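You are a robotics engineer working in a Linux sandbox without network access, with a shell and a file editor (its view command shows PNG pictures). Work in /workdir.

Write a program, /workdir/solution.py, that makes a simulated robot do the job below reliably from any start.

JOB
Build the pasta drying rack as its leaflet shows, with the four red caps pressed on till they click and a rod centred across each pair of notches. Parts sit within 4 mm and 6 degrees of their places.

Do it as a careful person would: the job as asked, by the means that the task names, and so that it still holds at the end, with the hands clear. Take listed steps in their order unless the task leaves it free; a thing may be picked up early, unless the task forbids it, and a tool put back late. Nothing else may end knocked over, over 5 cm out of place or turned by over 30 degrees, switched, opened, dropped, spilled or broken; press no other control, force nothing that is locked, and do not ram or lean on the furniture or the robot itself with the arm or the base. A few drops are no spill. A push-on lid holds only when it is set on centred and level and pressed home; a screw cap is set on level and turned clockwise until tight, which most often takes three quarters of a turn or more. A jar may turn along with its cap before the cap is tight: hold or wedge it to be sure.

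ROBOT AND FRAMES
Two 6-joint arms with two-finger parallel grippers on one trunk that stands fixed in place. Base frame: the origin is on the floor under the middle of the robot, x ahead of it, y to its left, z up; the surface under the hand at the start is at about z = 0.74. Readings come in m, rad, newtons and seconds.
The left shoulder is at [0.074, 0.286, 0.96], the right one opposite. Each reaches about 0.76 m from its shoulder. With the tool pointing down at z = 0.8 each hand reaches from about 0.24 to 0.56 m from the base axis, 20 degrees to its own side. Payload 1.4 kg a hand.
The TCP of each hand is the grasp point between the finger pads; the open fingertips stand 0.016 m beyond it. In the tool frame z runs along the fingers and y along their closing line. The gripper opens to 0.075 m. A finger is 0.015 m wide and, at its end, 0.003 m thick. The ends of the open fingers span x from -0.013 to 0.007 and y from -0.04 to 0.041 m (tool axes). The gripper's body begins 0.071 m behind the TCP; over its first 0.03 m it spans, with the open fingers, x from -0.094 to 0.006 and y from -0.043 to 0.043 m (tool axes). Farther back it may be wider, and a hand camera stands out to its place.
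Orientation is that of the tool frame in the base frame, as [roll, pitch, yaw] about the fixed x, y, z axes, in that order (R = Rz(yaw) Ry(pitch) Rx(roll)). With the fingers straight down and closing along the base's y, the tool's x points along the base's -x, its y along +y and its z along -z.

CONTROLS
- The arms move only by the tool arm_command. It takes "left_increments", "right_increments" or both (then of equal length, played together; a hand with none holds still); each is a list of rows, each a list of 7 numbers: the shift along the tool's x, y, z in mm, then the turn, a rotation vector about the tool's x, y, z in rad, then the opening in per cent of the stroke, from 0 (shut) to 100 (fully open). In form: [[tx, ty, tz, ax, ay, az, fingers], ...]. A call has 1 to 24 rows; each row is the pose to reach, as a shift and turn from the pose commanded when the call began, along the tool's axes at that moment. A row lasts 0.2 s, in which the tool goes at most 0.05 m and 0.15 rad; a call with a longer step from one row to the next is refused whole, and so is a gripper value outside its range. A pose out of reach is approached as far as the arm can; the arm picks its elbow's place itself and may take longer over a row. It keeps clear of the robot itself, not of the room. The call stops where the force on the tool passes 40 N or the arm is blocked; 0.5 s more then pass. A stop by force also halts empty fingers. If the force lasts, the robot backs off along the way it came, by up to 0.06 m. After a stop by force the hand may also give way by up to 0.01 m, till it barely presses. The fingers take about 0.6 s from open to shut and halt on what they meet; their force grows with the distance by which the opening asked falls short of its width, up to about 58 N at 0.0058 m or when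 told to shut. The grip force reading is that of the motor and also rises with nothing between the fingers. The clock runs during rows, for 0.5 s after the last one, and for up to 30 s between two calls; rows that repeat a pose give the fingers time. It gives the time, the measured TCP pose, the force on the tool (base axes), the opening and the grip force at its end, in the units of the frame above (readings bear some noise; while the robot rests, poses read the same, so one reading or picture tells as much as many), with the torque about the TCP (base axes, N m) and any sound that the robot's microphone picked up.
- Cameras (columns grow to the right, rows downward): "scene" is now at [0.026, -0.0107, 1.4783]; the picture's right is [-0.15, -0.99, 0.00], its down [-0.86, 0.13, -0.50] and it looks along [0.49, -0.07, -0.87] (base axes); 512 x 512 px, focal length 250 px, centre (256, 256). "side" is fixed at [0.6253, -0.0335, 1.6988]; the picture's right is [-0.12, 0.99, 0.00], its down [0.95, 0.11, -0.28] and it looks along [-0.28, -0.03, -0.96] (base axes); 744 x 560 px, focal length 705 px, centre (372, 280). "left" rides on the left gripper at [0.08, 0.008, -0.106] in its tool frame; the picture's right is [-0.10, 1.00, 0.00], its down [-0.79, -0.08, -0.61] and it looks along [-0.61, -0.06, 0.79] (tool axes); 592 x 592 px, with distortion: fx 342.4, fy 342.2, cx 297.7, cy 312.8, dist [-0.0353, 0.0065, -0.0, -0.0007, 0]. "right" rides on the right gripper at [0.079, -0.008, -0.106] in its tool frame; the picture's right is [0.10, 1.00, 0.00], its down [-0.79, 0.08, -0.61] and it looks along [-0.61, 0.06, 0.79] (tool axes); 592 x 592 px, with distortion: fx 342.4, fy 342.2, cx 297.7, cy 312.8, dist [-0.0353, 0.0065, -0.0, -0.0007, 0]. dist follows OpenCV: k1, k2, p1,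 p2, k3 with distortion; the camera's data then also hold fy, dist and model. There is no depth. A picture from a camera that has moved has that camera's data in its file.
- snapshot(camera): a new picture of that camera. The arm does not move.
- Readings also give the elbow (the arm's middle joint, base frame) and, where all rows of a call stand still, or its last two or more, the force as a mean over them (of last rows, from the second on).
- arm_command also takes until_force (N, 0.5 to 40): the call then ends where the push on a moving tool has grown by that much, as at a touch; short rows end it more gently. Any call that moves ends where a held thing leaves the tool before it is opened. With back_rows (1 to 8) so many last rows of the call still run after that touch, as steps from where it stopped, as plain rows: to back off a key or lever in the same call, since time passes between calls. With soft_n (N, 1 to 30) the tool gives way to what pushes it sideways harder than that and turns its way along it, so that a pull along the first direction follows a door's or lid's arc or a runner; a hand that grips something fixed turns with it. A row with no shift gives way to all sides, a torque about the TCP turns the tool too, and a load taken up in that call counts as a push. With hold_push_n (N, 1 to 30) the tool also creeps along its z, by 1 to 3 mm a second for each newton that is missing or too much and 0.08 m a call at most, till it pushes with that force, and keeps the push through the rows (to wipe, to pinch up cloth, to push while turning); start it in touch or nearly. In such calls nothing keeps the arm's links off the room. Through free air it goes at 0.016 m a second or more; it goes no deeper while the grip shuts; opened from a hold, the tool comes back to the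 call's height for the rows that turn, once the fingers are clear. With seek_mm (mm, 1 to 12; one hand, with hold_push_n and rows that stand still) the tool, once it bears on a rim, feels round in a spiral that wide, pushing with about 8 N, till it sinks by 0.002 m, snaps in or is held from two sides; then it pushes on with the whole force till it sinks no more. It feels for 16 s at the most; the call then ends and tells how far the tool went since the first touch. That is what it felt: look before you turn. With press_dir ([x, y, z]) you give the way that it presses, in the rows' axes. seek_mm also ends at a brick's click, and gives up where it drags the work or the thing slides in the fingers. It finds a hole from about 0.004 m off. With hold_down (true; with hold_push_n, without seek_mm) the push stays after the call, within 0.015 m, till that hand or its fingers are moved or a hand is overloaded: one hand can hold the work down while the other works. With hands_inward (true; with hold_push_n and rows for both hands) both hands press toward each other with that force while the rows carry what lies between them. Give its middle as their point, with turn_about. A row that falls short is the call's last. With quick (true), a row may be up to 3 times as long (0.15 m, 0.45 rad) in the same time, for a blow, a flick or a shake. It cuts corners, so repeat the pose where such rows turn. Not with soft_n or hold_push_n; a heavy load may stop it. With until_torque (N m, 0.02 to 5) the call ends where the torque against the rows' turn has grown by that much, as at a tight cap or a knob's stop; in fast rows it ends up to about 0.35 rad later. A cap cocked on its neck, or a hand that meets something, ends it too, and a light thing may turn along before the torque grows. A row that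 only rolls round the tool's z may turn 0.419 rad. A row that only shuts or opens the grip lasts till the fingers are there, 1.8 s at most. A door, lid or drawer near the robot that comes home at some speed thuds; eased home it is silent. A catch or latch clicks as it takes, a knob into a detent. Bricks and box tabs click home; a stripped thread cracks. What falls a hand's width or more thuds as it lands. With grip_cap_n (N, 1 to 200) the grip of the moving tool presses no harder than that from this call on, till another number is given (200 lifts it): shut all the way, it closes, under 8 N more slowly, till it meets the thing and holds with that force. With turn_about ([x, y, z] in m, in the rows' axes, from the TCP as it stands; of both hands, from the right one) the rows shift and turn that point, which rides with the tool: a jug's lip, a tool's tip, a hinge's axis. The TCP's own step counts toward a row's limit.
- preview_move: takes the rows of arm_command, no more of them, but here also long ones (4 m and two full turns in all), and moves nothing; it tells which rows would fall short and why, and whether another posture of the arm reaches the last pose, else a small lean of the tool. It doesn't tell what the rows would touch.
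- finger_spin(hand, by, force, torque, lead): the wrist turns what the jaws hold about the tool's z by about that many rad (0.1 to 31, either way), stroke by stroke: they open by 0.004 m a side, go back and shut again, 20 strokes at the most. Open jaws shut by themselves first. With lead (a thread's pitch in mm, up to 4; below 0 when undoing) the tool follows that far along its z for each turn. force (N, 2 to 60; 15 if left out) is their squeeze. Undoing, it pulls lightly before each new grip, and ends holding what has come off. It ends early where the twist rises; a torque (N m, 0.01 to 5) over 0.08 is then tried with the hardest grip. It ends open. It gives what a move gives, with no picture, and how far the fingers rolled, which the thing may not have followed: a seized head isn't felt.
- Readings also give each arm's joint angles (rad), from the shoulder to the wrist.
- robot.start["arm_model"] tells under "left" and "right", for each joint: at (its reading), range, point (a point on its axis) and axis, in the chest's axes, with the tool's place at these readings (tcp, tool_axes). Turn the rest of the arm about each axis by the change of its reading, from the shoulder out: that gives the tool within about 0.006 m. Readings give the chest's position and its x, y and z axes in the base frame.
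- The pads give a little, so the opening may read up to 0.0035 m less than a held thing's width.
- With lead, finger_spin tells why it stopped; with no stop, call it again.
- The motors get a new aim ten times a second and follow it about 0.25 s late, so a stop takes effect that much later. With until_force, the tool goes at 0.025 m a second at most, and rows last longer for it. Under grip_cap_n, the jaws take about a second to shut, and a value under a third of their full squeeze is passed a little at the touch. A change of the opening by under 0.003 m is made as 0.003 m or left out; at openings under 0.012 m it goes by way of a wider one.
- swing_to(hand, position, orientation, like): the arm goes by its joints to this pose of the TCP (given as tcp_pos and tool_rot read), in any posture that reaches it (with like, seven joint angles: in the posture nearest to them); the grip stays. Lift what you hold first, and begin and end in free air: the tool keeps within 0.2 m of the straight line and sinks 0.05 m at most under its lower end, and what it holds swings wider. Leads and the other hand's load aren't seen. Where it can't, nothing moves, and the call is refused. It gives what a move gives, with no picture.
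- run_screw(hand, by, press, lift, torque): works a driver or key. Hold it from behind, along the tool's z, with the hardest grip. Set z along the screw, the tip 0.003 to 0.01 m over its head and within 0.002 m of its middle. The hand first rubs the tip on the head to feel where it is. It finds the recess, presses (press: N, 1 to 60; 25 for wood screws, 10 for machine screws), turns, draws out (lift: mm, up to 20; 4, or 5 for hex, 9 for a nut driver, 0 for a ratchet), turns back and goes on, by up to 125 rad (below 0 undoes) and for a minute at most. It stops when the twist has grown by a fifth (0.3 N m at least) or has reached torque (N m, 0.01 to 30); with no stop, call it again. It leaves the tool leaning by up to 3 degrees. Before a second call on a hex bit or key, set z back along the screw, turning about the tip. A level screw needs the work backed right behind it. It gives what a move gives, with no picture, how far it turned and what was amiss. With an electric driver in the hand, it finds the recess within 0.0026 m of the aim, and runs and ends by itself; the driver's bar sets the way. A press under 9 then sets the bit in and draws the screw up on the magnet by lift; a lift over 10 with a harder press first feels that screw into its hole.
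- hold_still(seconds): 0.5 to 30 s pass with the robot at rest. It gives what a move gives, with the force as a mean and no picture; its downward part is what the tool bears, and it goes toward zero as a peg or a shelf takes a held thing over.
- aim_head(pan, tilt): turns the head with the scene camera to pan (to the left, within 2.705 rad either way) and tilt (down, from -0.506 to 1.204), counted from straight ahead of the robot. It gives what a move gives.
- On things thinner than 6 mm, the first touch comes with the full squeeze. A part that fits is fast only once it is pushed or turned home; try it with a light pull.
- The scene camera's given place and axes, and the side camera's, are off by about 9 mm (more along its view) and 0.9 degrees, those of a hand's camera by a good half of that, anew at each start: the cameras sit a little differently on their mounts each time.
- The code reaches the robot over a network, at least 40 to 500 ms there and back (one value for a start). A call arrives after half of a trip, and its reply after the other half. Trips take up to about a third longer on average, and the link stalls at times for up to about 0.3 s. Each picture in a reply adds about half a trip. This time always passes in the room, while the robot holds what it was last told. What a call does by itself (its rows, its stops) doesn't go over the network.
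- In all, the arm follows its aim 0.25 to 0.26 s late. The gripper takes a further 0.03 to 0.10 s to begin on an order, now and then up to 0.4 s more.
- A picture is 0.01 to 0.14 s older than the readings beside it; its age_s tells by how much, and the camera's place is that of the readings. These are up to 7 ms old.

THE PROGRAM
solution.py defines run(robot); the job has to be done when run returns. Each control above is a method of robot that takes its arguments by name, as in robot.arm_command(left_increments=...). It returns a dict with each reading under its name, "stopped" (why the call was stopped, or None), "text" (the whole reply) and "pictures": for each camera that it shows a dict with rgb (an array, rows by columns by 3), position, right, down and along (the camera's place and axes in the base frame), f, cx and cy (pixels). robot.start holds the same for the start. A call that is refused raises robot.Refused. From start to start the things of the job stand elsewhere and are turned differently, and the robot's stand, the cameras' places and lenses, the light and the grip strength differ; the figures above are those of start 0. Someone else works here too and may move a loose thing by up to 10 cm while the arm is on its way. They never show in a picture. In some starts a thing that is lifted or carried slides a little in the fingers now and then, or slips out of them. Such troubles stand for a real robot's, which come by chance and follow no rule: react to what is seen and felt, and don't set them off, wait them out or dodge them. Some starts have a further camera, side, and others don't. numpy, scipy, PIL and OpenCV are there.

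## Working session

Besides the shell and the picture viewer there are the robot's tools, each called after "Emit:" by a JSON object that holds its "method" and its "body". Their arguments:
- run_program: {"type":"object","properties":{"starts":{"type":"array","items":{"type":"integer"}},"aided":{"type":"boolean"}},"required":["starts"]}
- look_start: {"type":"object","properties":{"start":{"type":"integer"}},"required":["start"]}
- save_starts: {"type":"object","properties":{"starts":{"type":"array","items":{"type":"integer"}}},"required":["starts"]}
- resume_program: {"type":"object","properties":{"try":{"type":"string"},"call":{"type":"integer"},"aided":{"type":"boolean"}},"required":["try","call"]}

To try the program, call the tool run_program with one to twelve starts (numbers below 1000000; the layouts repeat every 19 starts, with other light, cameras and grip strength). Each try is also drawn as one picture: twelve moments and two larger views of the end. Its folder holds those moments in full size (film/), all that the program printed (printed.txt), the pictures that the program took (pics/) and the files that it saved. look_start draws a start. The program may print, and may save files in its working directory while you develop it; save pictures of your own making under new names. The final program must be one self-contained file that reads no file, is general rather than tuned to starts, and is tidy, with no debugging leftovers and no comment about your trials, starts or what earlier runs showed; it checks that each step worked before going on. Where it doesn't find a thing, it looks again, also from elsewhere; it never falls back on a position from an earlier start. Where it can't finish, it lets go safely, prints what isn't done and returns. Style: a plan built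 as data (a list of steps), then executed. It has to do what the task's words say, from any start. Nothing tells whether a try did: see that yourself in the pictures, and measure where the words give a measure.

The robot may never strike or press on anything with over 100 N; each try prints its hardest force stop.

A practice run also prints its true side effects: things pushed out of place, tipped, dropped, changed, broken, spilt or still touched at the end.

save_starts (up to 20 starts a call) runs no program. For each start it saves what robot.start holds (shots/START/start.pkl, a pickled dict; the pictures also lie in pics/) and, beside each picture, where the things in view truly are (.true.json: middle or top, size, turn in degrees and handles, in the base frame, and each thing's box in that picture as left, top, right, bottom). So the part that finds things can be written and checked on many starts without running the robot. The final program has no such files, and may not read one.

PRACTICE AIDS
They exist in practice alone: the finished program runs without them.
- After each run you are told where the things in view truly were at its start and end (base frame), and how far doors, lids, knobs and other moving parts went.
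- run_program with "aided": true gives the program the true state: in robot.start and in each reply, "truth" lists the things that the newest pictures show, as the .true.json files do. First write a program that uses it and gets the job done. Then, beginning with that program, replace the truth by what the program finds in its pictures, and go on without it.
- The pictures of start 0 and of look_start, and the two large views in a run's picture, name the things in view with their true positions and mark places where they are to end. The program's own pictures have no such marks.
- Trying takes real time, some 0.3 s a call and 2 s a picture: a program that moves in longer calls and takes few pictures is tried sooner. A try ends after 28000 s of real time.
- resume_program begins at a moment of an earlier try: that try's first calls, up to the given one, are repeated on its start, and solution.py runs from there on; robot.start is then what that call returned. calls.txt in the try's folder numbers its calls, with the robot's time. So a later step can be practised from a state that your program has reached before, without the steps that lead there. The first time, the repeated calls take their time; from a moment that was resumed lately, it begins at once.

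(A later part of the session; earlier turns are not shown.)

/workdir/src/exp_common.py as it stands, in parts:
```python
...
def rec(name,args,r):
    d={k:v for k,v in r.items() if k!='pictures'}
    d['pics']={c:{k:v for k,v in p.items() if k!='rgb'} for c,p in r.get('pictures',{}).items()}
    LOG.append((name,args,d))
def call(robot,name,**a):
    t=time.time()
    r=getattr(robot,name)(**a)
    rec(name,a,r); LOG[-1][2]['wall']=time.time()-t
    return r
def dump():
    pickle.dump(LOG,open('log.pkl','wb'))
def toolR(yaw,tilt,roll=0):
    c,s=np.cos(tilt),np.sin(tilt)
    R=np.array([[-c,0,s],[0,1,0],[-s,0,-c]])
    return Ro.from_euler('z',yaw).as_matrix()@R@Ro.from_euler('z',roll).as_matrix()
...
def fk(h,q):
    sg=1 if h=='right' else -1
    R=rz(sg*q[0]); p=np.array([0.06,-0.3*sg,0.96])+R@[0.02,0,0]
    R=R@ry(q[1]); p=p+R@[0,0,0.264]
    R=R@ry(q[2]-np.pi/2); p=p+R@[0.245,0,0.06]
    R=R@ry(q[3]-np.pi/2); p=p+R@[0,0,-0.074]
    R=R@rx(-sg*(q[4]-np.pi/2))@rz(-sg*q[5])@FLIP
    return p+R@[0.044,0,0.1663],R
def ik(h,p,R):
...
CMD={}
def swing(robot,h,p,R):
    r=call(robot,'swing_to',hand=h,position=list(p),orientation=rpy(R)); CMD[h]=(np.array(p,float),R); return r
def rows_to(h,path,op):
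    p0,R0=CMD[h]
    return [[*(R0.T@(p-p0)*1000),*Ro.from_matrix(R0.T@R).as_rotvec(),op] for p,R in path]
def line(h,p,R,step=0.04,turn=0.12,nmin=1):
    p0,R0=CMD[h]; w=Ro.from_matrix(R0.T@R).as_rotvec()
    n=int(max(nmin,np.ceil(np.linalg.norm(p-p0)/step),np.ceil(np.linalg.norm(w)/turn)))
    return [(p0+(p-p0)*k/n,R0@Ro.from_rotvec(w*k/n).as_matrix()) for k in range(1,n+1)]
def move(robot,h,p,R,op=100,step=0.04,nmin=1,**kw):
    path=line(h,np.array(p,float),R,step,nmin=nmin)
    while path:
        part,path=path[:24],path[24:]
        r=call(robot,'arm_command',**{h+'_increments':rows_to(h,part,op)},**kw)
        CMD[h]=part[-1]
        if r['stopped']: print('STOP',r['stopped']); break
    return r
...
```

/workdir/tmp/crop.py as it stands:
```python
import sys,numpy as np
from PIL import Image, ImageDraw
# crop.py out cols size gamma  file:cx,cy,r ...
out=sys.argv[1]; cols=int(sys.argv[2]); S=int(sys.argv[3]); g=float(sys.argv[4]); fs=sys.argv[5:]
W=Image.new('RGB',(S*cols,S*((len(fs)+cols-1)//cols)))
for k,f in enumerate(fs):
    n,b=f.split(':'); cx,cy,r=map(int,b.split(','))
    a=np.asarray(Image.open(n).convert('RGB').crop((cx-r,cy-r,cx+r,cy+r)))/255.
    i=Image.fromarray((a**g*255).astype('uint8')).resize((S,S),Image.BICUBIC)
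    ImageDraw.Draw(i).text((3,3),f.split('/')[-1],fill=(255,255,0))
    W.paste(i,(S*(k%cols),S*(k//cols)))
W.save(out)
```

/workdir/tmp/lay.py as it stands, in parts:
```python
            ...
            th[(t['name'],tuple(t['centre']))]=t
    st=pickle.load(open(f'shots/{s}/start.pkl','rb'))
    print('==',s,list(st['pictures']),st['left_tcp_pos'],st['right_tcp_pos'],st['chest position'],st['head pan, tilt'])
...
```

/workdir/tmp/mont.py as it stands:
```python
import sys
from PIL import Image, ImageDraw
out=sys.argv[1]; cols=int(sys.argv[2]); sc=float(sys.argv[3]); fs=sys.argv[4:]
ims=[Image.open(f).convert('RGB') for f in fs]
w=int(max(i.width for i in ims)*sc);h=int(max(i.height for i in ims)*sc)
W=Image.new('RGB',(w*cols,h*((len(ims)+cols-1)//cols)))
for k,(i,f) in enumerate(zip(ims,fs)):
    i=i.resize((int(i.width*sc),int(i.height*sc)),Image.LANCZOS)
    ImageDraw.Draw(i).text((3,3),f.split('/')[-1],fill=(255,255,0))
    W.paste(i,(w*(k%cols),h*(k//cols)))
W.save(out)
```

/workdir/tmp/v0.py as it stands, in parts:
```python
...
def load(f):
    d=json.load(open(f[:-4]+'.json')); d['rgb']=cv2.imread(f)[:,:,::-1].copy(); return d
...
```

```bash
cd /workdir; grep -E '^(hover|touch|zero|up30|rel|d[0-9]|near|push)' runs/006_start3/printed.txt | cut -c1-170 | head -32; python3 - <<'E'
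import pickle
L=pickle.load(open('runs/006_start3/log.pkl','rb'))
for n,a,r in L:
    if 'until_force' in a or 'hold_push_n' in a: print([l for l in r['text'].split('\n') if not l.startswith(('left','right_','chest','head','clock'))],[k for k in r if not k.startswith(('left','right'))])
E
ls runs/006_start3/pics/*.png; python3 tmp/mont.py tmp/m.png 3 0.85 $(ls runs/006_start3/pics/*left.png | tail -4) $(ls runs/006_start3/pics/*right.png | tail -2)
```

```text
hover 5.5 p [ 0.4144 -0.0732  0.834 ] cmd-p [ 59.6  44.2 -14. ] dq [  15.  385. -643.  274.  -38. -192.] F [0.5, 0.5, 2.1] T [-0.1, 0.04, -0.04] None
touch 9.0 p [ 0.4152 -0.0733  0.786 ] cmd-p [ 58.8  44.3 -46. ] dq [  15.  407. -586.  197.  -41. -192.] F [0.2, -0.5, 1.0] T [-0.01, -0.03, 0.05] stopped in row 14 (righ
zero 10.2 p [ 0.4151 -0.0733  0.786 ] cmd-p [ 58.9  44.3 -46. ] dq [  15.  407. -587.  197.  -41. -192.] F [0.1, -0.5, 0.9] T [0.0, 0.0, 0.01] None
up30 11.0 p [ 0.4095 -0.0764  0.8035] cmd-p [ 64.5  47.4 -63.5] dq [  14.  434. -558.  111.  -41. -192.] F [-0.5, -0.7, -3.0] T [0.02, -0.05, 0.03] None
rel [-5.7 -3.1 17.5]
d0 13.0 p [ 0.4788 -0.0311  0.7972] cmd-p [ -4.8   2.1 -11.2] dq [  5.  21.   4.  -8. -13. -12.] F [-1.3, -0.6, 1.7] T [-0.02, 0.0, -0.06] None
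d6 13.8 p [ 0.4783 -0.0311  0.7901] cmd-p [ -4.3   2.1 -10.1] dq [  5.  20.   1.  -6. -13. -11.] F [0.8, -0.2, 1.4] T [-0.06, 0.01, -0.07] None
d12 14.7 p [ 0.478  -0.0314  0.7858] cmd-p [ -4.    2.4 -11.8] dq [  5.  29.  -8.  -3. -13.  -9.] F [3.2, 1.6, 2.8] T [-0.05, 0.04, -0.05] None
d18 15.4 p [ 0.4778 -0.0312  0.7854] cmd-p [ -3.8   2.2 -17.4] dq [  5.  34.   4. -23. -13. -10.] F [0.8, 0.3, 5.7] T [-0.03, 0.1, -0.01] None
d24 16.2 p [ 0.4778 -0.0311  0.7851] cmd-p [ -3.8   2.1 -23.1] dq [  4.  42.  11. -38. -13. -10.] F [2.0, 0.5, 7.3] T [-0.03, 0.13, 0.0] None
d30 17.1 p [ 0.4778 -0.0312  0.7847] cmd-p [ -3.8   2.2 -28.7] dq [  5.  52.  16. -52. -13. -10.] F [2.0, -0.3, 10.2] T [-0.05, 0.18, -0.04] None
d36 17.9 p [ 0.4777 -0.0311  0.7844] cmd-p [ -3.7   2.1 -34.4] dq [  4.  61.  21. -66. -15. -11.] F [0.2, -2.3, 10.6] T [0.01, 0.12, -0.01] None
d42 18.7 p [ 0.4778 -0.0312  0.7839] cmd-p [ -3.8   2.2 -39.9] dq [  4.  71.  24. -80. -15. -10.] F [-3.2, -2.6, 11.9] T [-0.07, 0.09, -0.01] None
d48 19.5 p [ 0.4778 -0.0312  0.7836] cmd-p [ -3.8   2.2 -45.6] dq [  4.  81.  27. -93. -13.  -8.] F [-3.5, -3.8, 13.9] T [-0.1, 0.09, -0.03] None
d54 20.3 p [ 0.4779 -0.0311  0.7834] cmd-p [ -3.9   2.1 -51.4] dq [   4.   93.   28. -104.  -13.   -8.] F [-0.3, -1.3, 16.9] T [-0.07, 0.17, -0.04] None
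d60 21.1 p [ 0.478  -0.031   0.7831] cmd-p [ -4.    2.  -57.1] dq [   4.  102.   34. -120.  -13.   -8.] F [-4.2, -2.5, 18.4] T [-0.09, 0.17, -0.05] None
d66 21.9 p [ 0.4779 -0.0309  0.7828] cmd-p [ -3.9   1.9 -62.8] dq [   4.  113.   34. -132.  -13.   -8.] F [-4.8, -4.0, 19.4] T [-0.11, 0.14, -0.03] None
near 23.6 p [ 0.4778 -0.0304  0.7937] cmd-p [-3.8  1.4 -4.7] dq [  2.   8.   4.  -0. -14.  -8.] F [-0.4, -0.2, 0.6] T [-0.02, -0.03, -0.02] None
push 26.6 p [ 0.4791 -0.029   0.7836] cmd-p [-5.1  0.   5.4] dq [  1.  -2. -18.  40. -14.  -7.] F [0.3, -0.6, 15.7] T [-0.07, 0.17, -0.02] None
zero 28.0 p [ 0.4791 -0.029   0.7837] cmd-p [-5.1  0.   5.3] dq [  1.  -2. -17.  40. -14.  -7.] F [1.3, 0.0, 16.1] T [-0.1, 0.18, -0.04] None
up30 28.8 p [ 0.4795 -0.0298  0.7855] cmd-p [-5.5  0.8  3.5] dq [  3.   4. -21.  40. -13.  -7.] F [2.0, 2.0, 6.9] T [-0.07, 0.04, -0.07] None
rel [ 0.4 -0.8  1.9]
hover 33.1 p [ 0.4754 -0.0277  0.8279] cmd-p [-1.4 -1.3 -7.9] dq [  0.  15.   5.  -9.   0. -11.] F [-0.9, -0.1, 0.8] T [-0.06, 0.09, -0.03] None
touch 36.4 p [ 0.4786 -0.0264  0.7878] cmd-p [ -4.6  -2.6 -47.8] dq [   2.  111.   21. -111.    1.  -10.] F [0.1, -0.1, 1.2] T [0.01, 0.0, 0.02] stopped in row 13 (right 
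zero 37.6 p [ 0.4786 -0.0264  0.7878] cmd-p [ -4.6  -2.6 -47.8] dq [   2.  111.   21. -111.    1.  -10.] F [0.0, 0.0, -1.0] T [0.0, 0.01, -0.01] None
up30 38.4 p [ 0.472  -0.032   0.8033] cmd-p [  2.    3.  -63.3] dq [   4.  155.   31. -198.    1.   -9.] F [0.3, -0.1, -3.6] T [0.05, -0.07, -0.01] None
rel [-6.6 -5.6 15.5]
d0 40.0 p [ 0.4782 -0.0269  0.7986] cmd-p [ -4.2  -2.1 -10.8] dq [  2.  18.  11. -11.   1.  -4.] F [1.0, 0.9, 1.2] T [-0.04, 0.08, -0.01] None
d6 40.8 p [ 0.476  -0.0275  0.7885] cmd-p [-2.  -1.5 -6.7] dq [  1.  10.  11. -15.   2.  -5.] F [-1.6, -1.2, 1.3] T [-0.02, 0.04, -0.01] None
d12 41.6 p [ 0.4785 -0.0266  0.7874] cmd-p [ -4.5  -2.4 -11.6] dq [  2.  18.  15. -17.   2.  -4.] F [0.6, -0.3, 1.8] T [0.0, 0.05, -0.04] None
d18 42.5 p [ 0.4797 -0.0256  0.7866] cmd-p [ -5.7  -3.4 -16.8] dq [  1.  29.  17. -23.   2.  -4.] F [-2.5, -2.9, 5.0] T [-0.01, 0.05, -0.01] None
d24 43.3 p [ 0.4832 -0.0234  0.7863] cmd-p [ -9.2  -5.6 -22.5] dq [  2.  38.  19. -17.   1.  -5.] F [-2.5, -1.0, 7.2] T [-0.08, 0.12, -0.04] None
["right joints allow a turn about the tool's z of: [1.745, -2.269]", "stopped in row 14 (right hand): the force on the tool changed by as much as was asked; the commanded pose now lies on the row's line, as far along as the tool got"] ['stopped', 'text', 'clock', 'chest position', 'chest axes', 'head pan, tilt', 'stopped in row 14 (right hand)', 'pics', 'wall']
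["right joints allow a turn about the tool's z of: [2.094, -2.094]"] ['stopped', 'text', 'clock', 'chest position', 'chest axes', 'head pan, tilt', 'pics', 'wall']
["right joints allow a turn about the tool's z of: [2.094, -2.094]", "stopped in row 13 (right hand): the force on the tool changed by as much as was asked; the commanded pose now lies on the row's line, as far along as the tool got"] ['stopped', 'text', 'clock', 'chest position', 'chest axes', 'head pan, tilt', 'stopped in row 13 (right hand)', 'pics', 'wall']
["right joints allow a turn about the tool's z of: [2.094, -2.094]"] ['stopped', 'text', 'clock', 'chest position', 'chest axes', 'head pan, tilt', 'pics', 'wall']
runs/006_start3/pics/000_left.png
runs/006_start3/pics/000_right.png
runs/006_start3/pics/000_scene.png
runs/006_start3/pics/000_side.png
runs/006_start3/pics/029_right.png
runs/006_start3/pics/059_right.png
runs/006_start3/pics/068_left.png
runs/006_start3/pics/069_side.png
runs/006_start3/pics/071_left.png
runs/006_start3/pics/072_side.png
runs/006_start3/pics/075_left.png
runs/006_start3/pics/076_side.png
runs/006_start3/pics/078_left.png
runs/006_start3/pics/079_side.png
```

View /workdir/tmp/m.png

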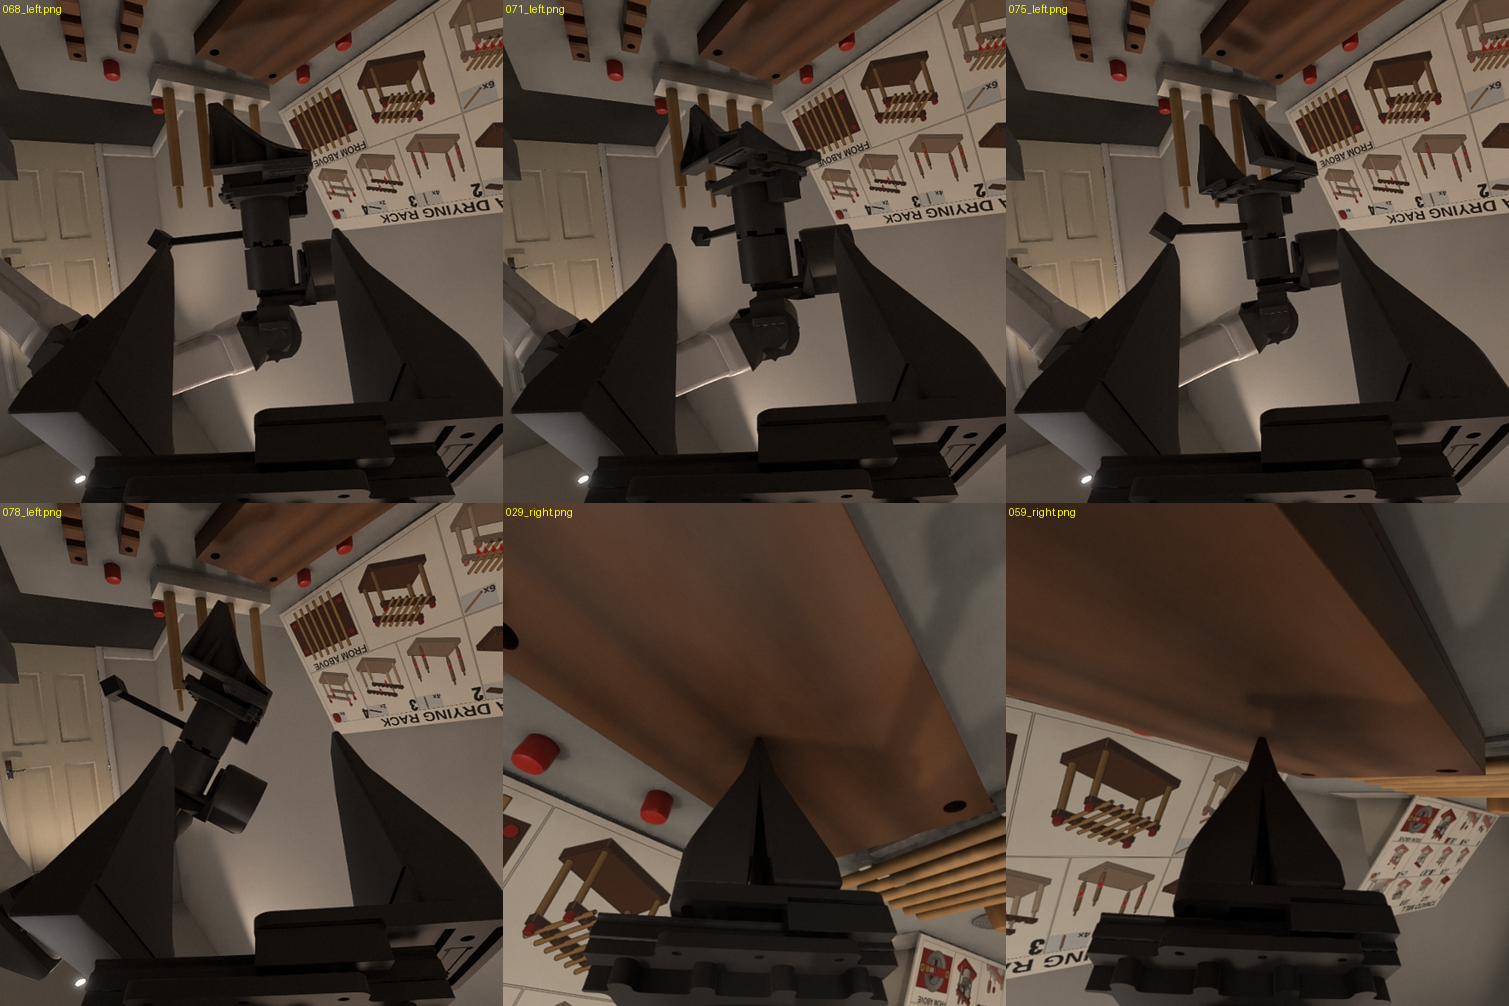

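```bash
cd /workdir
cat > tmp/f1.py <<'E'
exec(open('/workdir/tmp/v0.py').read())
out=[]
for run,h in [('004_start3','right'),('004_start19','left')]:
    fs=sorted(glob.glob(f'runs/{run}/pics/*_{h}.png'))[1:]
    m=np.max([cv2.imread(f) for f in fs],0); m=(255*(m/255)**0.5).astype('uint8')
    out.append(cv2.resize(m[240:592],None,fx=2.4,fy=2.4,interpolation=cv2.INTER_CUBIC))
cv2.imwrite('tmp/m.png',np.vstack(out))
E
python3 tmp/f1.py; python3 tmp/crop.py tmp/m2.png 3 520 0.45 runs/006_start3/pics/068_left.png:280,220,120 runs/006_start3/pics/075_left.png:270,220,120 runs/006_start3/pics/071_left.png:290,220,120
```

```text
(no output)
```

View /workdir/tmp/m.png

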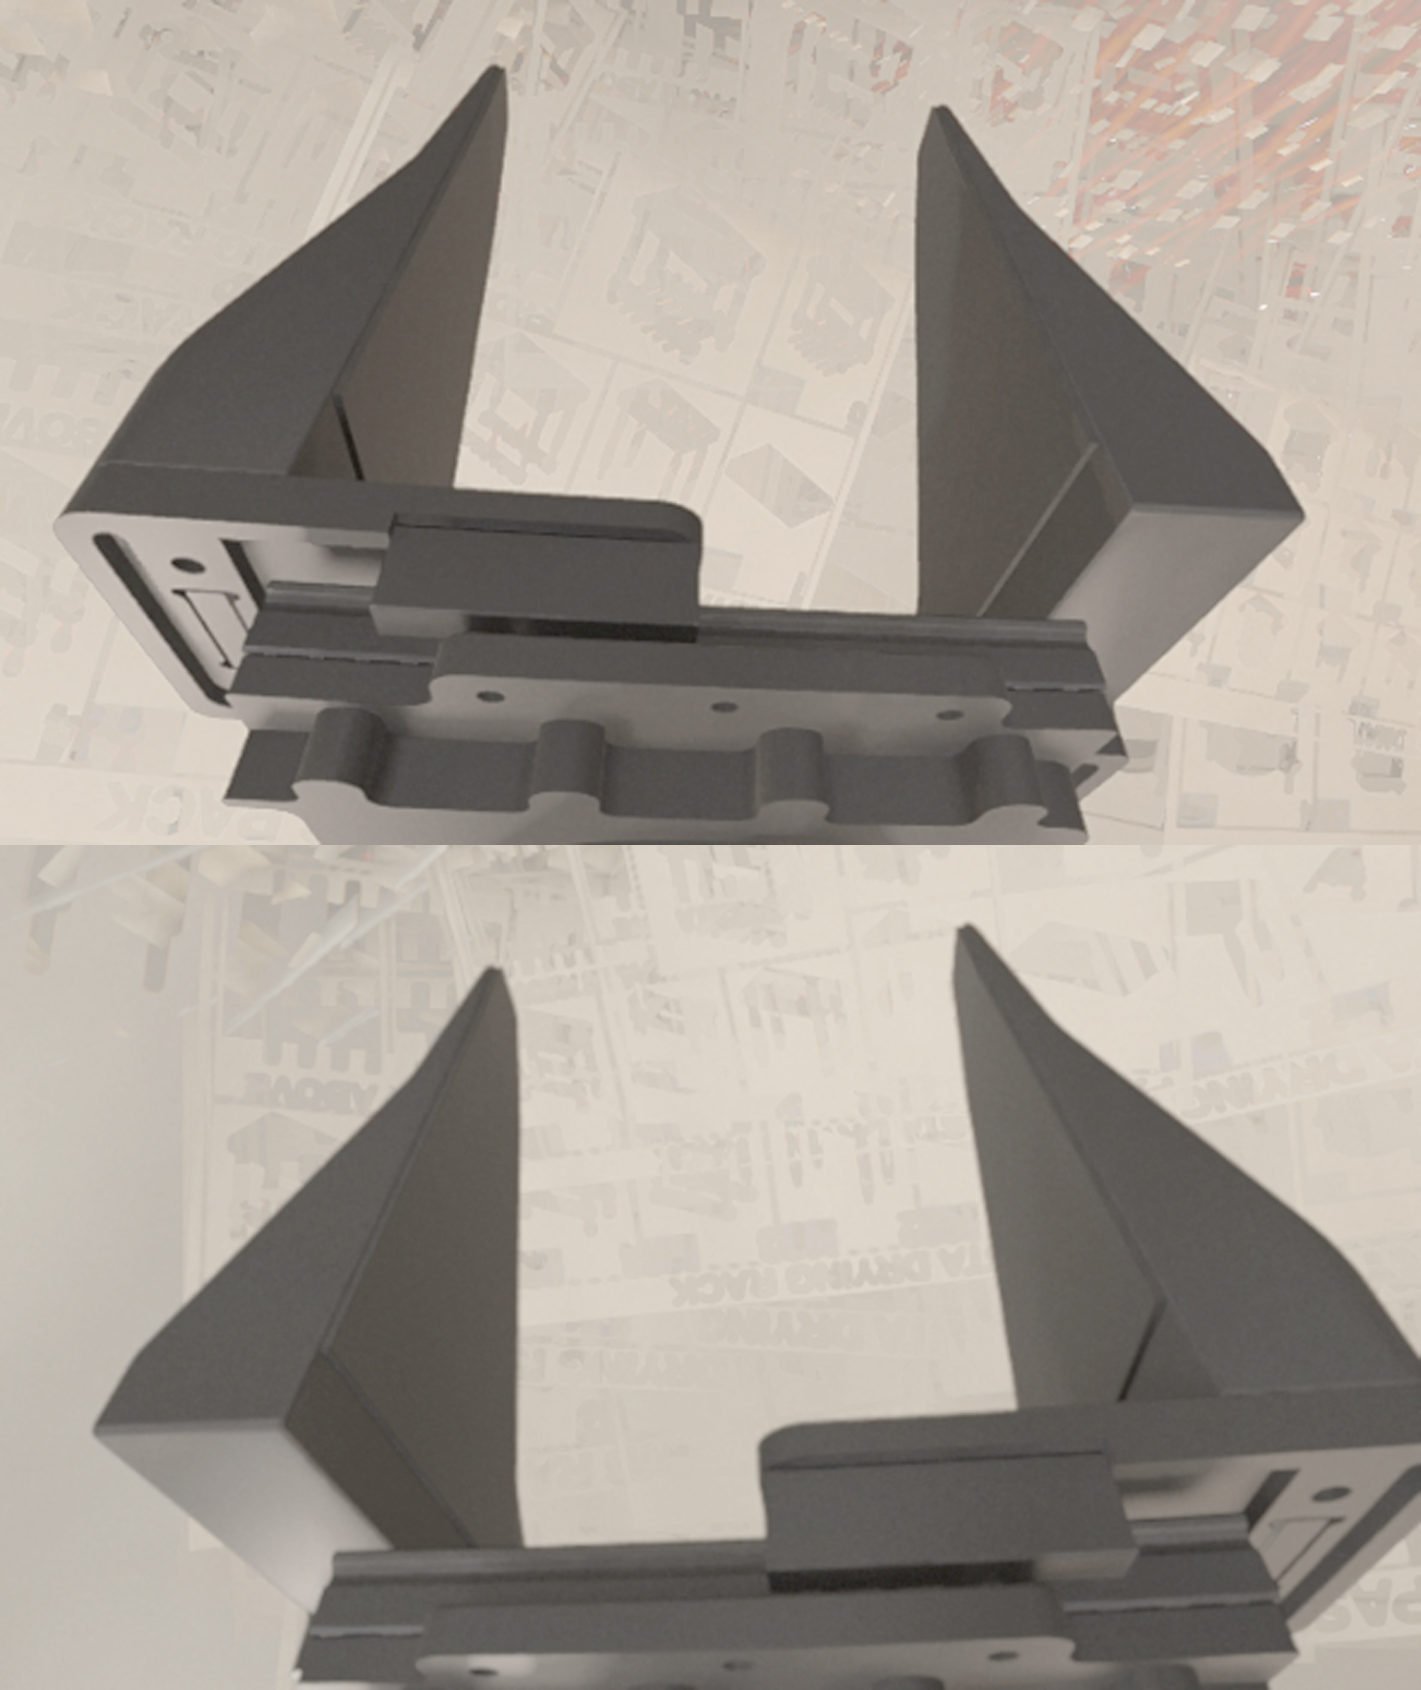

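View /workdir/tmp/m2.png

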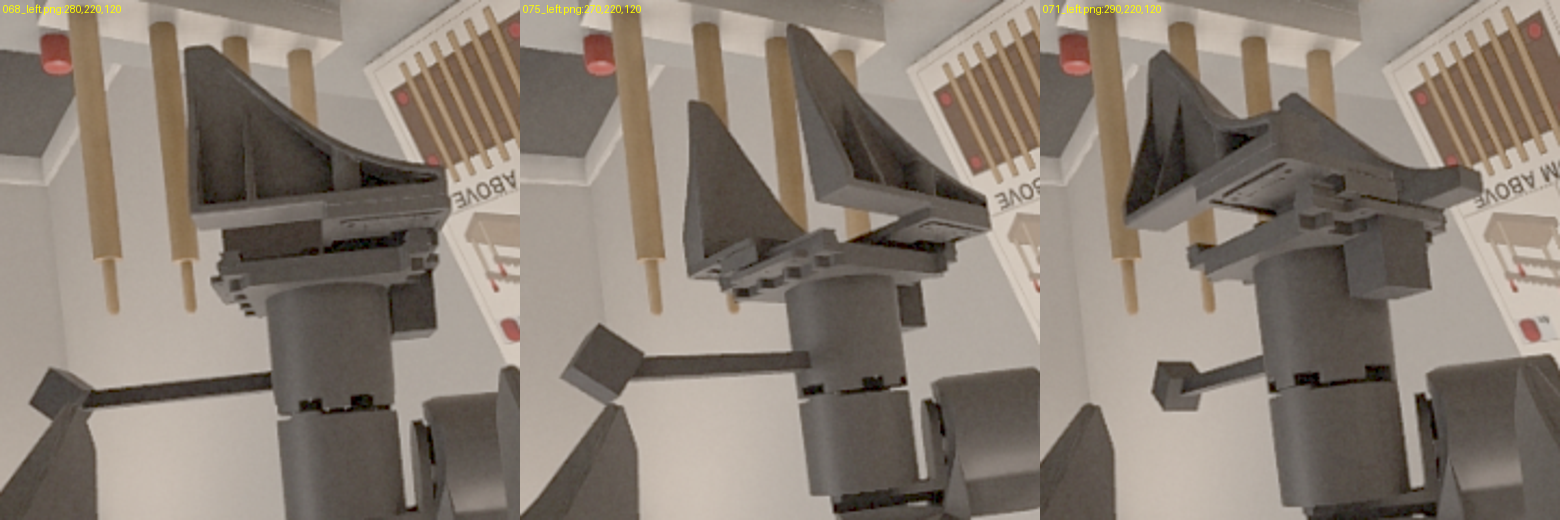

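```bash
cd /workdir; cat > src/a_geom.py <<'E'
"""Builds the pasta drying rack: posts into the base, rails onto the posts, caps onto the pins, rods into the notches.

The hand cameras find the parts. One Kalman filter holds the parts' poses together with the errors of the arms'
readings, so every move is aimed by what was last seen, and every step is checked in a new picture.
"""
import itertools
from collections import namedtuple

import cv2
import numpy as np
from scipy import ndimage
from scipy.spatial import ConvexHull

# ---------------------------------------------------------------- poses

UP = np.array([0.0, 0.0, 1.0])


def unit(v):
    return v / np.maximum(np.linalg.norm(v, axis=-1, keepdims=True), 1e-12)


def skew(v):
    return np.array([[0, -v[2], v[1]], [v[2], 0, -v[0]], [-v[1], v[0], 0]])


def shift(x=0.0, y=0.0, z=0.0):
    pose = np.eye(4)
    pose[:3, 3] = x, y, z
    return pose


def turn(axis, angle):
    """Rotation about the x (0), y (1) or z (2) axis."""
    pose, i, j = np.eye(4), (axis + 1) % 3, (axis + 2) % 3
    pose[i, i] = pose[j, j] = np.cos(angle)
    pose[j, i] = np.sin(angle)
    pose[i, j] = -pose[j, i]
    return pose


def twist(v):
    """The pose with shift v[:3] and rotation vector v[3:]."""
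    pose = shift(*v[:3])
    pose[:3, :3] = cv2.Rodrigues(np.array(v[3:], float))[0]
    return pose


def untwist(pose):
    r = pose[:3, :3]
    axis = np.array([r[2, 1] - r[1, 2], r[0, 2] - r[2, 0], r[1, 0] - r[0, 1]]) / 2
    return np.r_[pose[:3, 3], unit(axis) * np.arctan2(np.linalg.norm(axis), (np.trace(r) - 1) / 2)]


def inverse(pose):
    out = np.eye(4)
    out[:3, :3] = pose[:3, :3].T
    out[:3, 3] = -pose[:3, 3] @ pose[:3, :3]
    return out


def carry(pose, points):
    return np.asarray(points) @ pose[:3, :3].T + pose[:3, 3]


def adjoint(pose):
    """Takes a small motion given in a frame's own axes to the same motion about the world's origin."""
    out = np.zeros((6, 6))
    out[:3, :3] = out[3:, 3:] = pose[:3, :3]
    out[:3, 3:] = skew(pose[:3, 3]) @ pose[:3, :3]
    return out


def from_reading(position, angles):
    return shift(*position) @ turn(2, angles[2]) @ turn(1, angles[1]) @ turn(0, angles[0])


def to_angles(pose):
    return [np.arctan2(pose[2, 1], pose[2, 2]), -np.arcsin(pose[2, 0]), np.arctan2(pose[1, 0], pose[0, 0])]


def heading(v):
    return np.arctan2(v[1], v[0])


def hand_pose(position, yaw, tilt):
    """The tool at a position, facing yaw, its fingers tilted forward from straight down."""
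    return shift(*position) @ turn(2, yaw) @ turn(1, np.pi - tilt)


# ---------------------------------------------------------------- arm kinematics

SIDE = {'left': -1, 'right': 1}
JOINT_RANGE = np.array([[-2.58, 3.0], [-1.535, 2.059], [0.035, 3.054], [-1.535, 1.535], [0.035, 3.106],
                        [-2.059, 2.059]])
SHOULDER_OFFSET, UPPER_ARM, FOREARM, FOREARM_OFFSET, WRIST_DROP = 0.02, 0.264, 0.245, 0.06, 0.074
WRIST_TO_TCP = np.array([0.044, 0.0, 0.1663])


def arm_root(hand):
    return shift(0.06, -0.3 * SIDE[hand], 0.96)


def links(hand, q):
    """The frames after each of the six joints, then the tool's."""
    side = SIDE[hand]
    steps = [turn(2, side * q[0]),
             shift(x=SHOULDER_OFFSET) @ turn(1, q[1]),
             shift(z=UPPER_ARM) @ turn(1, q[2] - np.pi / 2),
             shift(FOREARM, 0, FOREARM_OFFSET) @ turn(1, q[3] - np.pi / 2),
             shift(z=-WRIST_DROP) @ turn(0, side * (np.pi / 2 - q[4])),
             turn(2, -side * q[5]),
             turn(1, np.pi) @ shift(*WRIST_TO_TCP)]
    return list(itertools.accumulate(steps, np.matmul, initial=arm_root(hand)))[1:]


def joint_motions(hand, frames):
    """One column a joint: the motion about the world's origin that a turn of it gives."""
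    side = SIDE[hand]
    axes = np.array([sign * frame[:3, k] for frame, k, sign in
                     zip(frames, (2, 1, 1, 1, 0, 2), (side, 1, 1, 1, -side, -side))])
    return np.vstack([np.cross([frame[:3, 3] for frame in frames[:6]], axes).T, axes.T])


def point_motions(hand, q, point):
    """How a point that rides with the tool moves with each joint."""
    motions = joint_motions(hand, links(hand, q))
    return motions[:3] - skew(point) @ motions[3:]


def joints_for(hand, pose):
    """The joint angles for a tool pose, elbow up, or None beyond reach."""
    side = SIDE[hand]
    wrist = carry(pose, -WRIST_TO_TCP) - arm_root(hand)[:3, 3]
    azimuth = heading(wrist)
    m = turn(2, -azimuth) @ pose @ turn(1, np.pi)
    pitch, lean, roll = np.arctan2(m[0, 2], m[2, 2]), -np.arcsin(np.clip(m[1, 2], -1, 1)), np.arctan2(m[1, 0], m[1, 1])
    out = np.hypot(*wrist[:2]) - SHOULDER_OFFSET + WRIST_DROP * np.sin(pitch)
    up = wrist[2] + WRIST_DROP * np.cos(pitch)
    lower = np.hypot(FOREARM, FOREARM_OFFSET)
    cosine = (out ** 2 + up ** 2 - UPPER_ARM ** 2 - lower ** 2) / (2 * UPPER_ARM * lower)
    if abs(cosine) >= 1:
        return None
    bend = np.arccos(cosine)
    q1 = np.arctan2(out, up) - np.arctan2(lower * np.sin(bend), UPPER_ARM + lower * cosine)
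    q2 = bend + np.arctan2(FOREARM_OFFSET, FOREARM)
    return np.array([side * azimuth, q1, q2, pitch - q1 - q2 + np.pi, np.pi / 2 - side * lean, -side * roll])


def joint_room(q):
    """How far the joints are from their limits and the elbow from being stretched out."""
    if q is None:
        return -1.0
    return min((q - JOINT_RANGE[:, 0]).min(), (JOINT_RANGE[:, 1] - q).min(), (q[2] - 0.5) / 2)

E
cat > tmp/t.py <<'E'
exec(open('/workdir/src/exp_common.py').read()); ofk=fk
exec(open('/workdir/src/a_geom.py').read())
rng=np.random.default_rng(0)
for h in SIDE:
  for k in range(3):
    q=np.array([0.5,0.4,1.4,0.8,1.5,0.3])+rng.normal(0,0.3,6); T=links(h,q)[-1]; p,R=ofk(h,q)
    J=point_motions(h,q,T[:3,3]); Jn=np.array([(links(h,q+1e-6*e)[-1]-T)[:3,3]/1e-6 for e in np.eye(6)]).T
    print(abs(T[:3,3]-p).max(),abs(T[:3,:3]-R).max(),abs(joints_for(h,T)-q).max(),abs(J-Jn).max(),abs(from_reading(p,to_angles(T))-T).max(),abs(twist(untwist(T))-T).max())
print(hand_pose([0,0,0],0.3,0.4)[:3,:3]-toolR(0.3,0.4))
t=time.time()
for k in range(1000): links(h,q)
print(time.time()-t); t=time.time()
for k in range(1000): joints_for(h,T)
print(time.time()-t)
E
python3 tmp/t.py
cat > tmp/e5.py <<'E'
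BAND=np.array([0.004,0.014,0.011,0.010,0.010,0.008])
def jrows(robot,h,qs,op=100,**kw):
    path=[fk(h,q) for q in qs]
    r=call(robot,'arm_command',**{h+'_increments':rows_to(h,path,op)},**kw); CMD[h]=path[-1]; return r
def run(robot):
    rec('start',{},robot.start); h='right'; rng=np.random.default_rng(1)
    p,R=pose(robot.start,'left'); swing(robot,'left',[p[0],p[1],1.02],toolR(0,0.15)); move(robot,'left',[0.25,0.45,1.02],toolR(0,0.15))
    p,R=pose(robot.start,h); swing(robot,h,[p[0],p[1],1.02],toolR(0,0.15))
    move(robot,h,[0.35,-0.05,1.02],toolR(0.4,0.4))
    def rep(tag,r,qt):
        P,Q=pose(r,h); q=ik(h,P,Q); pt,Rt=fk(h,qt); tip=(P+Q@Rt.T@[0,0,-0.15])-(pt+[0,0,-0.15])
        print(tag,np.round((ik(h,*CMD[h])-q)*1000),np.round((P-pt)*1000,1),np.round(tip*1000,1)[:2]); return q
    for p0,R0 in [([0.53,0.03,0.93],toolR(0.55,0.58)),([0.42,-0.12,0.93],toolR(0.2,0.25))]:
        p0=np.array(p0); r=move(robot,h,p0+[0,0,0.03],R0)
        for n in (1,3,6):
            qt=ik(h,p0,R0); d=ik(h,p0-[0,0,0.01],R0)-qt; s=np.where(abs(d)>0.002,np.sign(d),1); c=qt+s*BAND
            if n==1: print('d',d*1000)
            for it in range(4):
                via=c-s*(2*BAND+0.008)-d
                r=jrows(robot,h,[via,via]+[via+(c-via)*k/n for k in range(1,n+1)]); q=rep('n%d it%d'%(n,it),r,qt); c=c+(qt-q)*(1 if it==0 else 0.6)
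            c=ik(h,*CMD[h]); q0=q; P0,Q0=fk(h,q)
            for k in (1,2,3):
                qk=ik(h,P0-[0,0,0.005*k],Q0); r=jrows(robot,h,[c+qk-q0]); rep('   down',r,qk)
    dump()
E
cat src/exp_common.py tmp/e5.py > solution.py
```

```text
0.0 1.1102230246251565e-16 5.551115123125783e-16 1.658145396543631e-07 1.942890293094024e-16 4.3021142204224816e-16
0.0 1.1102230246251565e-16 4.440892098500626e-16 2.4470412096633254e-07 2.220446049250313e-16 4.440892098500626e-16
0.0 1.1102230246251565e-16 4.440892098500626e-16 2.675415806119297e-07 2.7755575615628914e-16 8.881784197001252e-16
5.551115123125783e-17 1.1102230246251565e-16 4.440892098500626e-16 1.4378635798673045e-07 2.220446049250313e-16 4.996003610813204e-16
5.551115123125783e-17 1.1102230246251565e-16 1.1102230246251565e-15 2.1057494303811097e-07 1.3877787807814457e-16 3.3306690738754696e-16
0.0 1.1102230246251565e-16 7.771561172376096e-16 2.1158137458732185e-07 1.3877787807814457e-16 3.3306690738754696e-16
[[-0.  0.  0.]
 [ 0.  0.  0.]
 [-0.  0. -0.]]
0.03795337677001953
0.025082111358642578
```

Emit:
{"method": "run_program", "body": {"starts": [3]}}

```text
start 3: the program ran to its end; ended at 63 s after 48 calls; force stops 0; side effects: none; picture: runs/007_start3/film.png
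truly, at the start (base frame, m): rack base middle [0.474, -0.029, 0.754], turned -101.0 degrees; rack post middle [0.402, -0.215, 0.848], turned -92.0 degrees; rack post middle [0.453, -0.217, 0.848], turned -92.0 degrees; rack post middle [0.505, -0.219, 0.848], turned -92.0 degrees; rack post middle [0.557, -0.221, 0.848], turned -92.0 degrees; notched rail middle [0.337, -0.03, 0.751], turned -91.0 degrees; notched rail middle [0.272, -0.068, 0.751], turned -86.0 degrees; drying rod middle [0.485, 0.284, 0.758], turned -89.0 degrees; drying rod middle [0.485, 0.257, 0.758], turned -89.0 degrees; drying rod middle [0.485, 0.23, 0.758], turned -89.0 degrees; drying rod middle [0.485, 0.203, 0.758], turned -89.0 degrees; drying rod middle [0.486, 0.176, 0.758], turned -89.0 degrees; drying rod middle [0.486, 0.149, 0.758], turned -89.0 degrees; post cap middle [0.323, -0.218, 0.75], turned -2.0 degrees; post cap middle [0.405, -0.304, 0.75], turned 142.0 degrees; post cap middle [0.603, -0.131, 0.75], turned 162.0 degrees
truly, at the end (base frame, m): rack base middle [0.474, -0.029, 0.754], turned -101.0 degrees; rack post middle [0.402, -0.215, 0.848], turned -92.0 degrees; rack post middle [0.453, -0.217, 0.848], turned -92.0 degrees; rack post middle [0.505, -0.219, 0.848], turned -92.0 degrees; rack post middle [0.557, -0.221, 0.848], turned -92.0 degrees; notched rail middle [0.337, -0.03, 0.751], turned -91.0 degrees; notched rail middle [0.272, -0.068, 0.751], turned -86.0 degrees; drying rod middle [0.485, 0.284, 0.758], turned -89.0 degrees; drying rod middle [0.485, 0.257, 0.758], turned -89.0 degrees; drying rod middle [0.485, 0.23, 0.758], turned -89.0 degrees; drying rod middle [0.485, 0.203, 0.758], turned -89.0 degrees; drying rod middle [0.486,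 0.176, 0.758], turned -89.0 degrees; drying rod middle [0.486, 0.149, 0.758], turned -89.0 degrees; post cap middle [0.323, -0.218, 0.75], turned -2.0 degrees; post cap middle [0.405, -0.304, 0.75], turned 142.0 degrees; post cap middle [0.603, -0.131, 0.75], turned 162.0 degrees
-0.5 -1.3] [-1.4 -0.6]
   down [  7. -15.   0.  -3.   8.   9.] [0.9 0.7 2.7] [1.7 1.2]
   down [ 7. -9. -9. -1.  8.  8.] [ 0.  -0.1  2.5] [0.5 0.2]
   down [  5. -11.  -5.  -1.   7.   7.] [0.2 1.2 3.2] [1.1 1.8]
n3 it0 [  3. -15.  10. -12.   9.   8.] [-0.8 -0.1 -1. ] [-1.2 -0.6]
n3 it1 [  4. -23.   9. -11.   9.   5.] [ 0.1 -0.7 -5.2] [-1.2 -1.2]
n3 it2 [  6. -25.   7.  -8.  11.   9.] [ 0.8 -0.9 -3.2] [ 0.3 -1.3]
n3 it3 [  6. -25.   7. -10.  13.  12.] [-0.3 -0.3 -1.6] [-0.8 -0.7]
   down [  7. -22.   8.  -9.  16.  13.] [0.6 0.2 2. ] [1.  0.9]
   down [  7. -20.   9. -10.  13.  11.] [0.8 0.  3.4] [1.6 0.8]
   down [  6. -23.  13. -14.  14.  12.] [0.5 0.4 3.1] [1. 1.]
n6 it0 [  5. -18.  -3.  -5.  13.   6.] [-1.3 -1.1 -6.4] [-3.2 -1.7]
n6 it1 [  6. -21.   3.  -7.  10.  12.] [ 1.  -0.4 -0. ] [ 1.6 -1. ]
n6 it2 [  6. -26.  33. -25.  13.   7.] [1.5 1.  6.1] [2.3 2. ]
n6 it3 [  5. -25.   5.  -9.   8.   5.] [-0.9 -0.5 -5.3] [-1.8 -1.4]
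   down [  5. -19.   2.  -5.  11.   5.] [0.1 0.5 2.4] [0.7 1.3]
   down [  4. -21.   5.  -7.  11.   5.] [0.1 0.9 2.5] [0.7 1.7]
   down [  5. -23.  10. -10.  11.   5.] [0.4 1.  2.8] [1.  1.8]
d [  0.       4.5355  33.2741 -37.8095   0.       0.    ]
n1 it0 [ 4. 12.  7.  0.  7.  6.] [ 1.5  0.1 -1.6] [2.3 0. ]
n1 it1 [ 3. 18.  4. -1.  8.  3.] [-1.4  0.4  1.5] [-1.3  0.8]
n1 it2 [ 2. 18.  2.  1.  9.  6.] [-0.5  0.5  0.1] [-0.4  0.8]
n1 it3 [ 4. 22. -4.  2.  7.  6.] [-1.  -1.2 -0.2] [-1.1 -1.5]
   down [ 4. 18. -3. -2.  7.  4.] [-0.6 -0.3 -1.3] [-1.4 -0.8]
   down [ 4. 18. -1. -1.  9.  5.] [-0.2 -0.2 -1. ] [-0.9 -0.3]
   down [ 3. 16.  1. -4.  7.  4.] [-0.4  0.2 -0.8] [-1.2 -0.3]
n3 it0 [ 7. 18.  6. -6.  8.  6.] [ 0.4 -1.3  0.2] [ 0.9 -1.3]
n3 it1 [ 8. 17.  4. -5. 12. 11.] [-0.3 -0.1 -0.8] [-0.6  0.1]
n3 it2 [ 7. 13.  5. -2. 13. 13.] [ 0.3  0.7 -1.7] [-0.   0.9]
n3 it3 [ 5. 15.  3.  1.  8. 12.] [ 0.4  0.2 -0.4] [ 0.9 -0.2]
   down [ 4. 15.  3. -2.  8. 10.] [-0.8  0.5  0.1] [-1.1  0.4]
   down [ 3. 15.  3. -3.  8.  8.] [-1.2  0.6 -0. ] [-1.6  0.5]
   down [ 3. 16.  3. -2.  7.  8.] [-1.1  0.7  0.2] [-1.4  0.6]
n6 it0 [ 4. 13.  8. -7. 10.  8.] [-0.2 -0.1 -1.1] [-0.3 -0.2]
n6 it1 [ 2. 14.  2. -2.  5.  5.] [-0.3  0.1 -1.2] [-0.1 -0.4]
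n6 it2 [ 2. 14.  2. -3. 14.  9.] [-0.7  0.9 -0.4] [-1.2  1.6]
n6 it3 [ 3. 17.  0. -1. 11.  8.] [ 0.1 -0.3  0.5] [ 0.5 -0.1]
   down [ 2. 18.  1. -6.  8.  6.] [-0.9 -0.4  0.3] [-1.3 -0.9]
   down [ 3. 19.  2. -7. 10.  7.] [-0.8 -0.3  1.1] [-1.1 -0.5]
   down [ 3. 21.  0. -5. 11.  7.] [-0.7 -0.4  1.5] [-0.7 -0.4]
```

```bash
cd /workdir; cat > tmp/col.py <<'E'
exec(open('/workdir/tmp/v0.py').read())
tiles=[]
for s in range(19):
    st=pickle.load(open(f'shots/{s}/start.pkl','rb'))
    A=np.concatenate([cv2.GaussianBlur(st['pictures'][h]['rgb'].astype(np.float32),(0,0),1.0)[:300].reshape(-1,3) for h in('right',)])+2
    A=A[A.max(1)>35]; u=np.log(A[:,0]/A[:,1]); v=np.log(A[:,1]/A[:,2])
    H,eu,ev=np.histogram2d(u,v,bins=(100,100),range=((-0.5,1.5),(-0.5,1.5))); Hs=ndi.gaussian_filter(H,1.5); Hs[45:]=0
    i,j=np.unravel_index(Hs.argmax(),H.shape); u0,v0=eu[i]+0.01,ev[j]+0.01
    m=(abs(u-u0)<0.03)&(abs(v-v0)<0.03)
    im=st['pictures']['right']['rgb'].astype(float); fl=im[500:560,200:400]
    print(s,round(u0,2),round(v0,2),'grey',np.median(A[m],0).round(),'finger',np.median(im[430:470,60:110].reshape(-1,3),0),'noise',round(1.48*np.median(abs(im[1:300,:,1]-im[:299,:,1]))/1.41,2))
    H,_,_=np.histogram2d(v-v0,u-u0,bins=(130,190),range=((-0.3,1.0),(-0.3,1.6)))
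    t=np.clip(np.log1p(H)*45,0,255).astype('uint8'); t=cv2.cvtColor(cv2.resize(t,None,fx=1.5,fy=1.5),cv2.COLOR_GRAY2BGR)
    for k in (0,0.5,1.0): cv2.line(t,(int((k+0.3)*150),0),(int((k+0.3)*150),200),(0,90,0)); cv2.line(t,(0,int((k+0.3)*150)),(300,int((k+0.3)*150)),(0,90,0))
    cv2.putText(t,str(s),(250,20),0,0.6,(0,255,255)); tiles.append(t)
tiles.append(tiles[0]*0)
cv2.imwrite('tmp/m.png',np.vstack([np.hstack(tiles[k:k+5]) for k in range(0,20,5)]))
E
python3 tmp/col.py; python3 tmp/mont.py tmp/m2.png 5 0.5 $(for s in $(seq 0 18); do echo shots/$s/pics/000_right.png; done)
```

```text
0 0.07 0.09 grey [110. 103.  93.] finger [32.5 31.  30. ] noise 1.05
1 0.07 0.11 grey [119. 111.  98.] finger [48. 46. 46.] noise 1.05
2 -0.01 0.09 grey [89. 90. 83.] finger [17. 17. 16.] noise 1.05
3 0.07 0.11 grey [102.  95.  86.] finger [23. 20. 19.] noise 1.05
4 0.05 0.07 grey [87. 84. 78.] finger [46. 44. 41.] noise 1.05
5 0.05 0.09 grey [84. 81. 73.] finger [39.5 38.  35. ] noise 1.05
6 0.17 0.15 grey [110.  94.  80.] finger [45. 41. 38.] noise 2.1
7 0.03 0.03 grey [87. 85. 83.] finger [41. 40. 42.] noise 1.05
8 0.05 0.09 grey [118. 113. 104.] finger [27. 26. 26.] noise 2.1
9 0.03 0.03 grey [75. 74. 71.] finger [34. 33. 33.] noise 1.05
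10 0.07 0.09 grey [75. 70. 64.] finger [47. 42. 38.] noise 1.05
11 0.07 0.11 grey [87. 82. 73.] finger [14. 13. 11.] noise 2.1
12 0.05 0.09 grey [86. 82. 75.] finger [48. 44. 40.] noise 2.1
13 0.01 0.07 grey [87. 87. 82.] finger [46. 45. 43.] noise 1.05
14 0.07 0.13 grey [80. 75. 66.] finger [57. 51. 46.] noise 2.1
15 0.09 0.09 grey [94. 86. 78.] finger [38. 36. 34.] noise 1.05
16 0.05 0.09 grey [110. 105.  96.] finger [29.  27.  25.5] noise 2.1
17 -0.03 0.05 grey [93. 96. 91.] finger [23. 23. 23.] noise 2.1
18 0.05 0.13 grey [112. 106.  94.] finger [28. 26. 23.] noise 1.05
```

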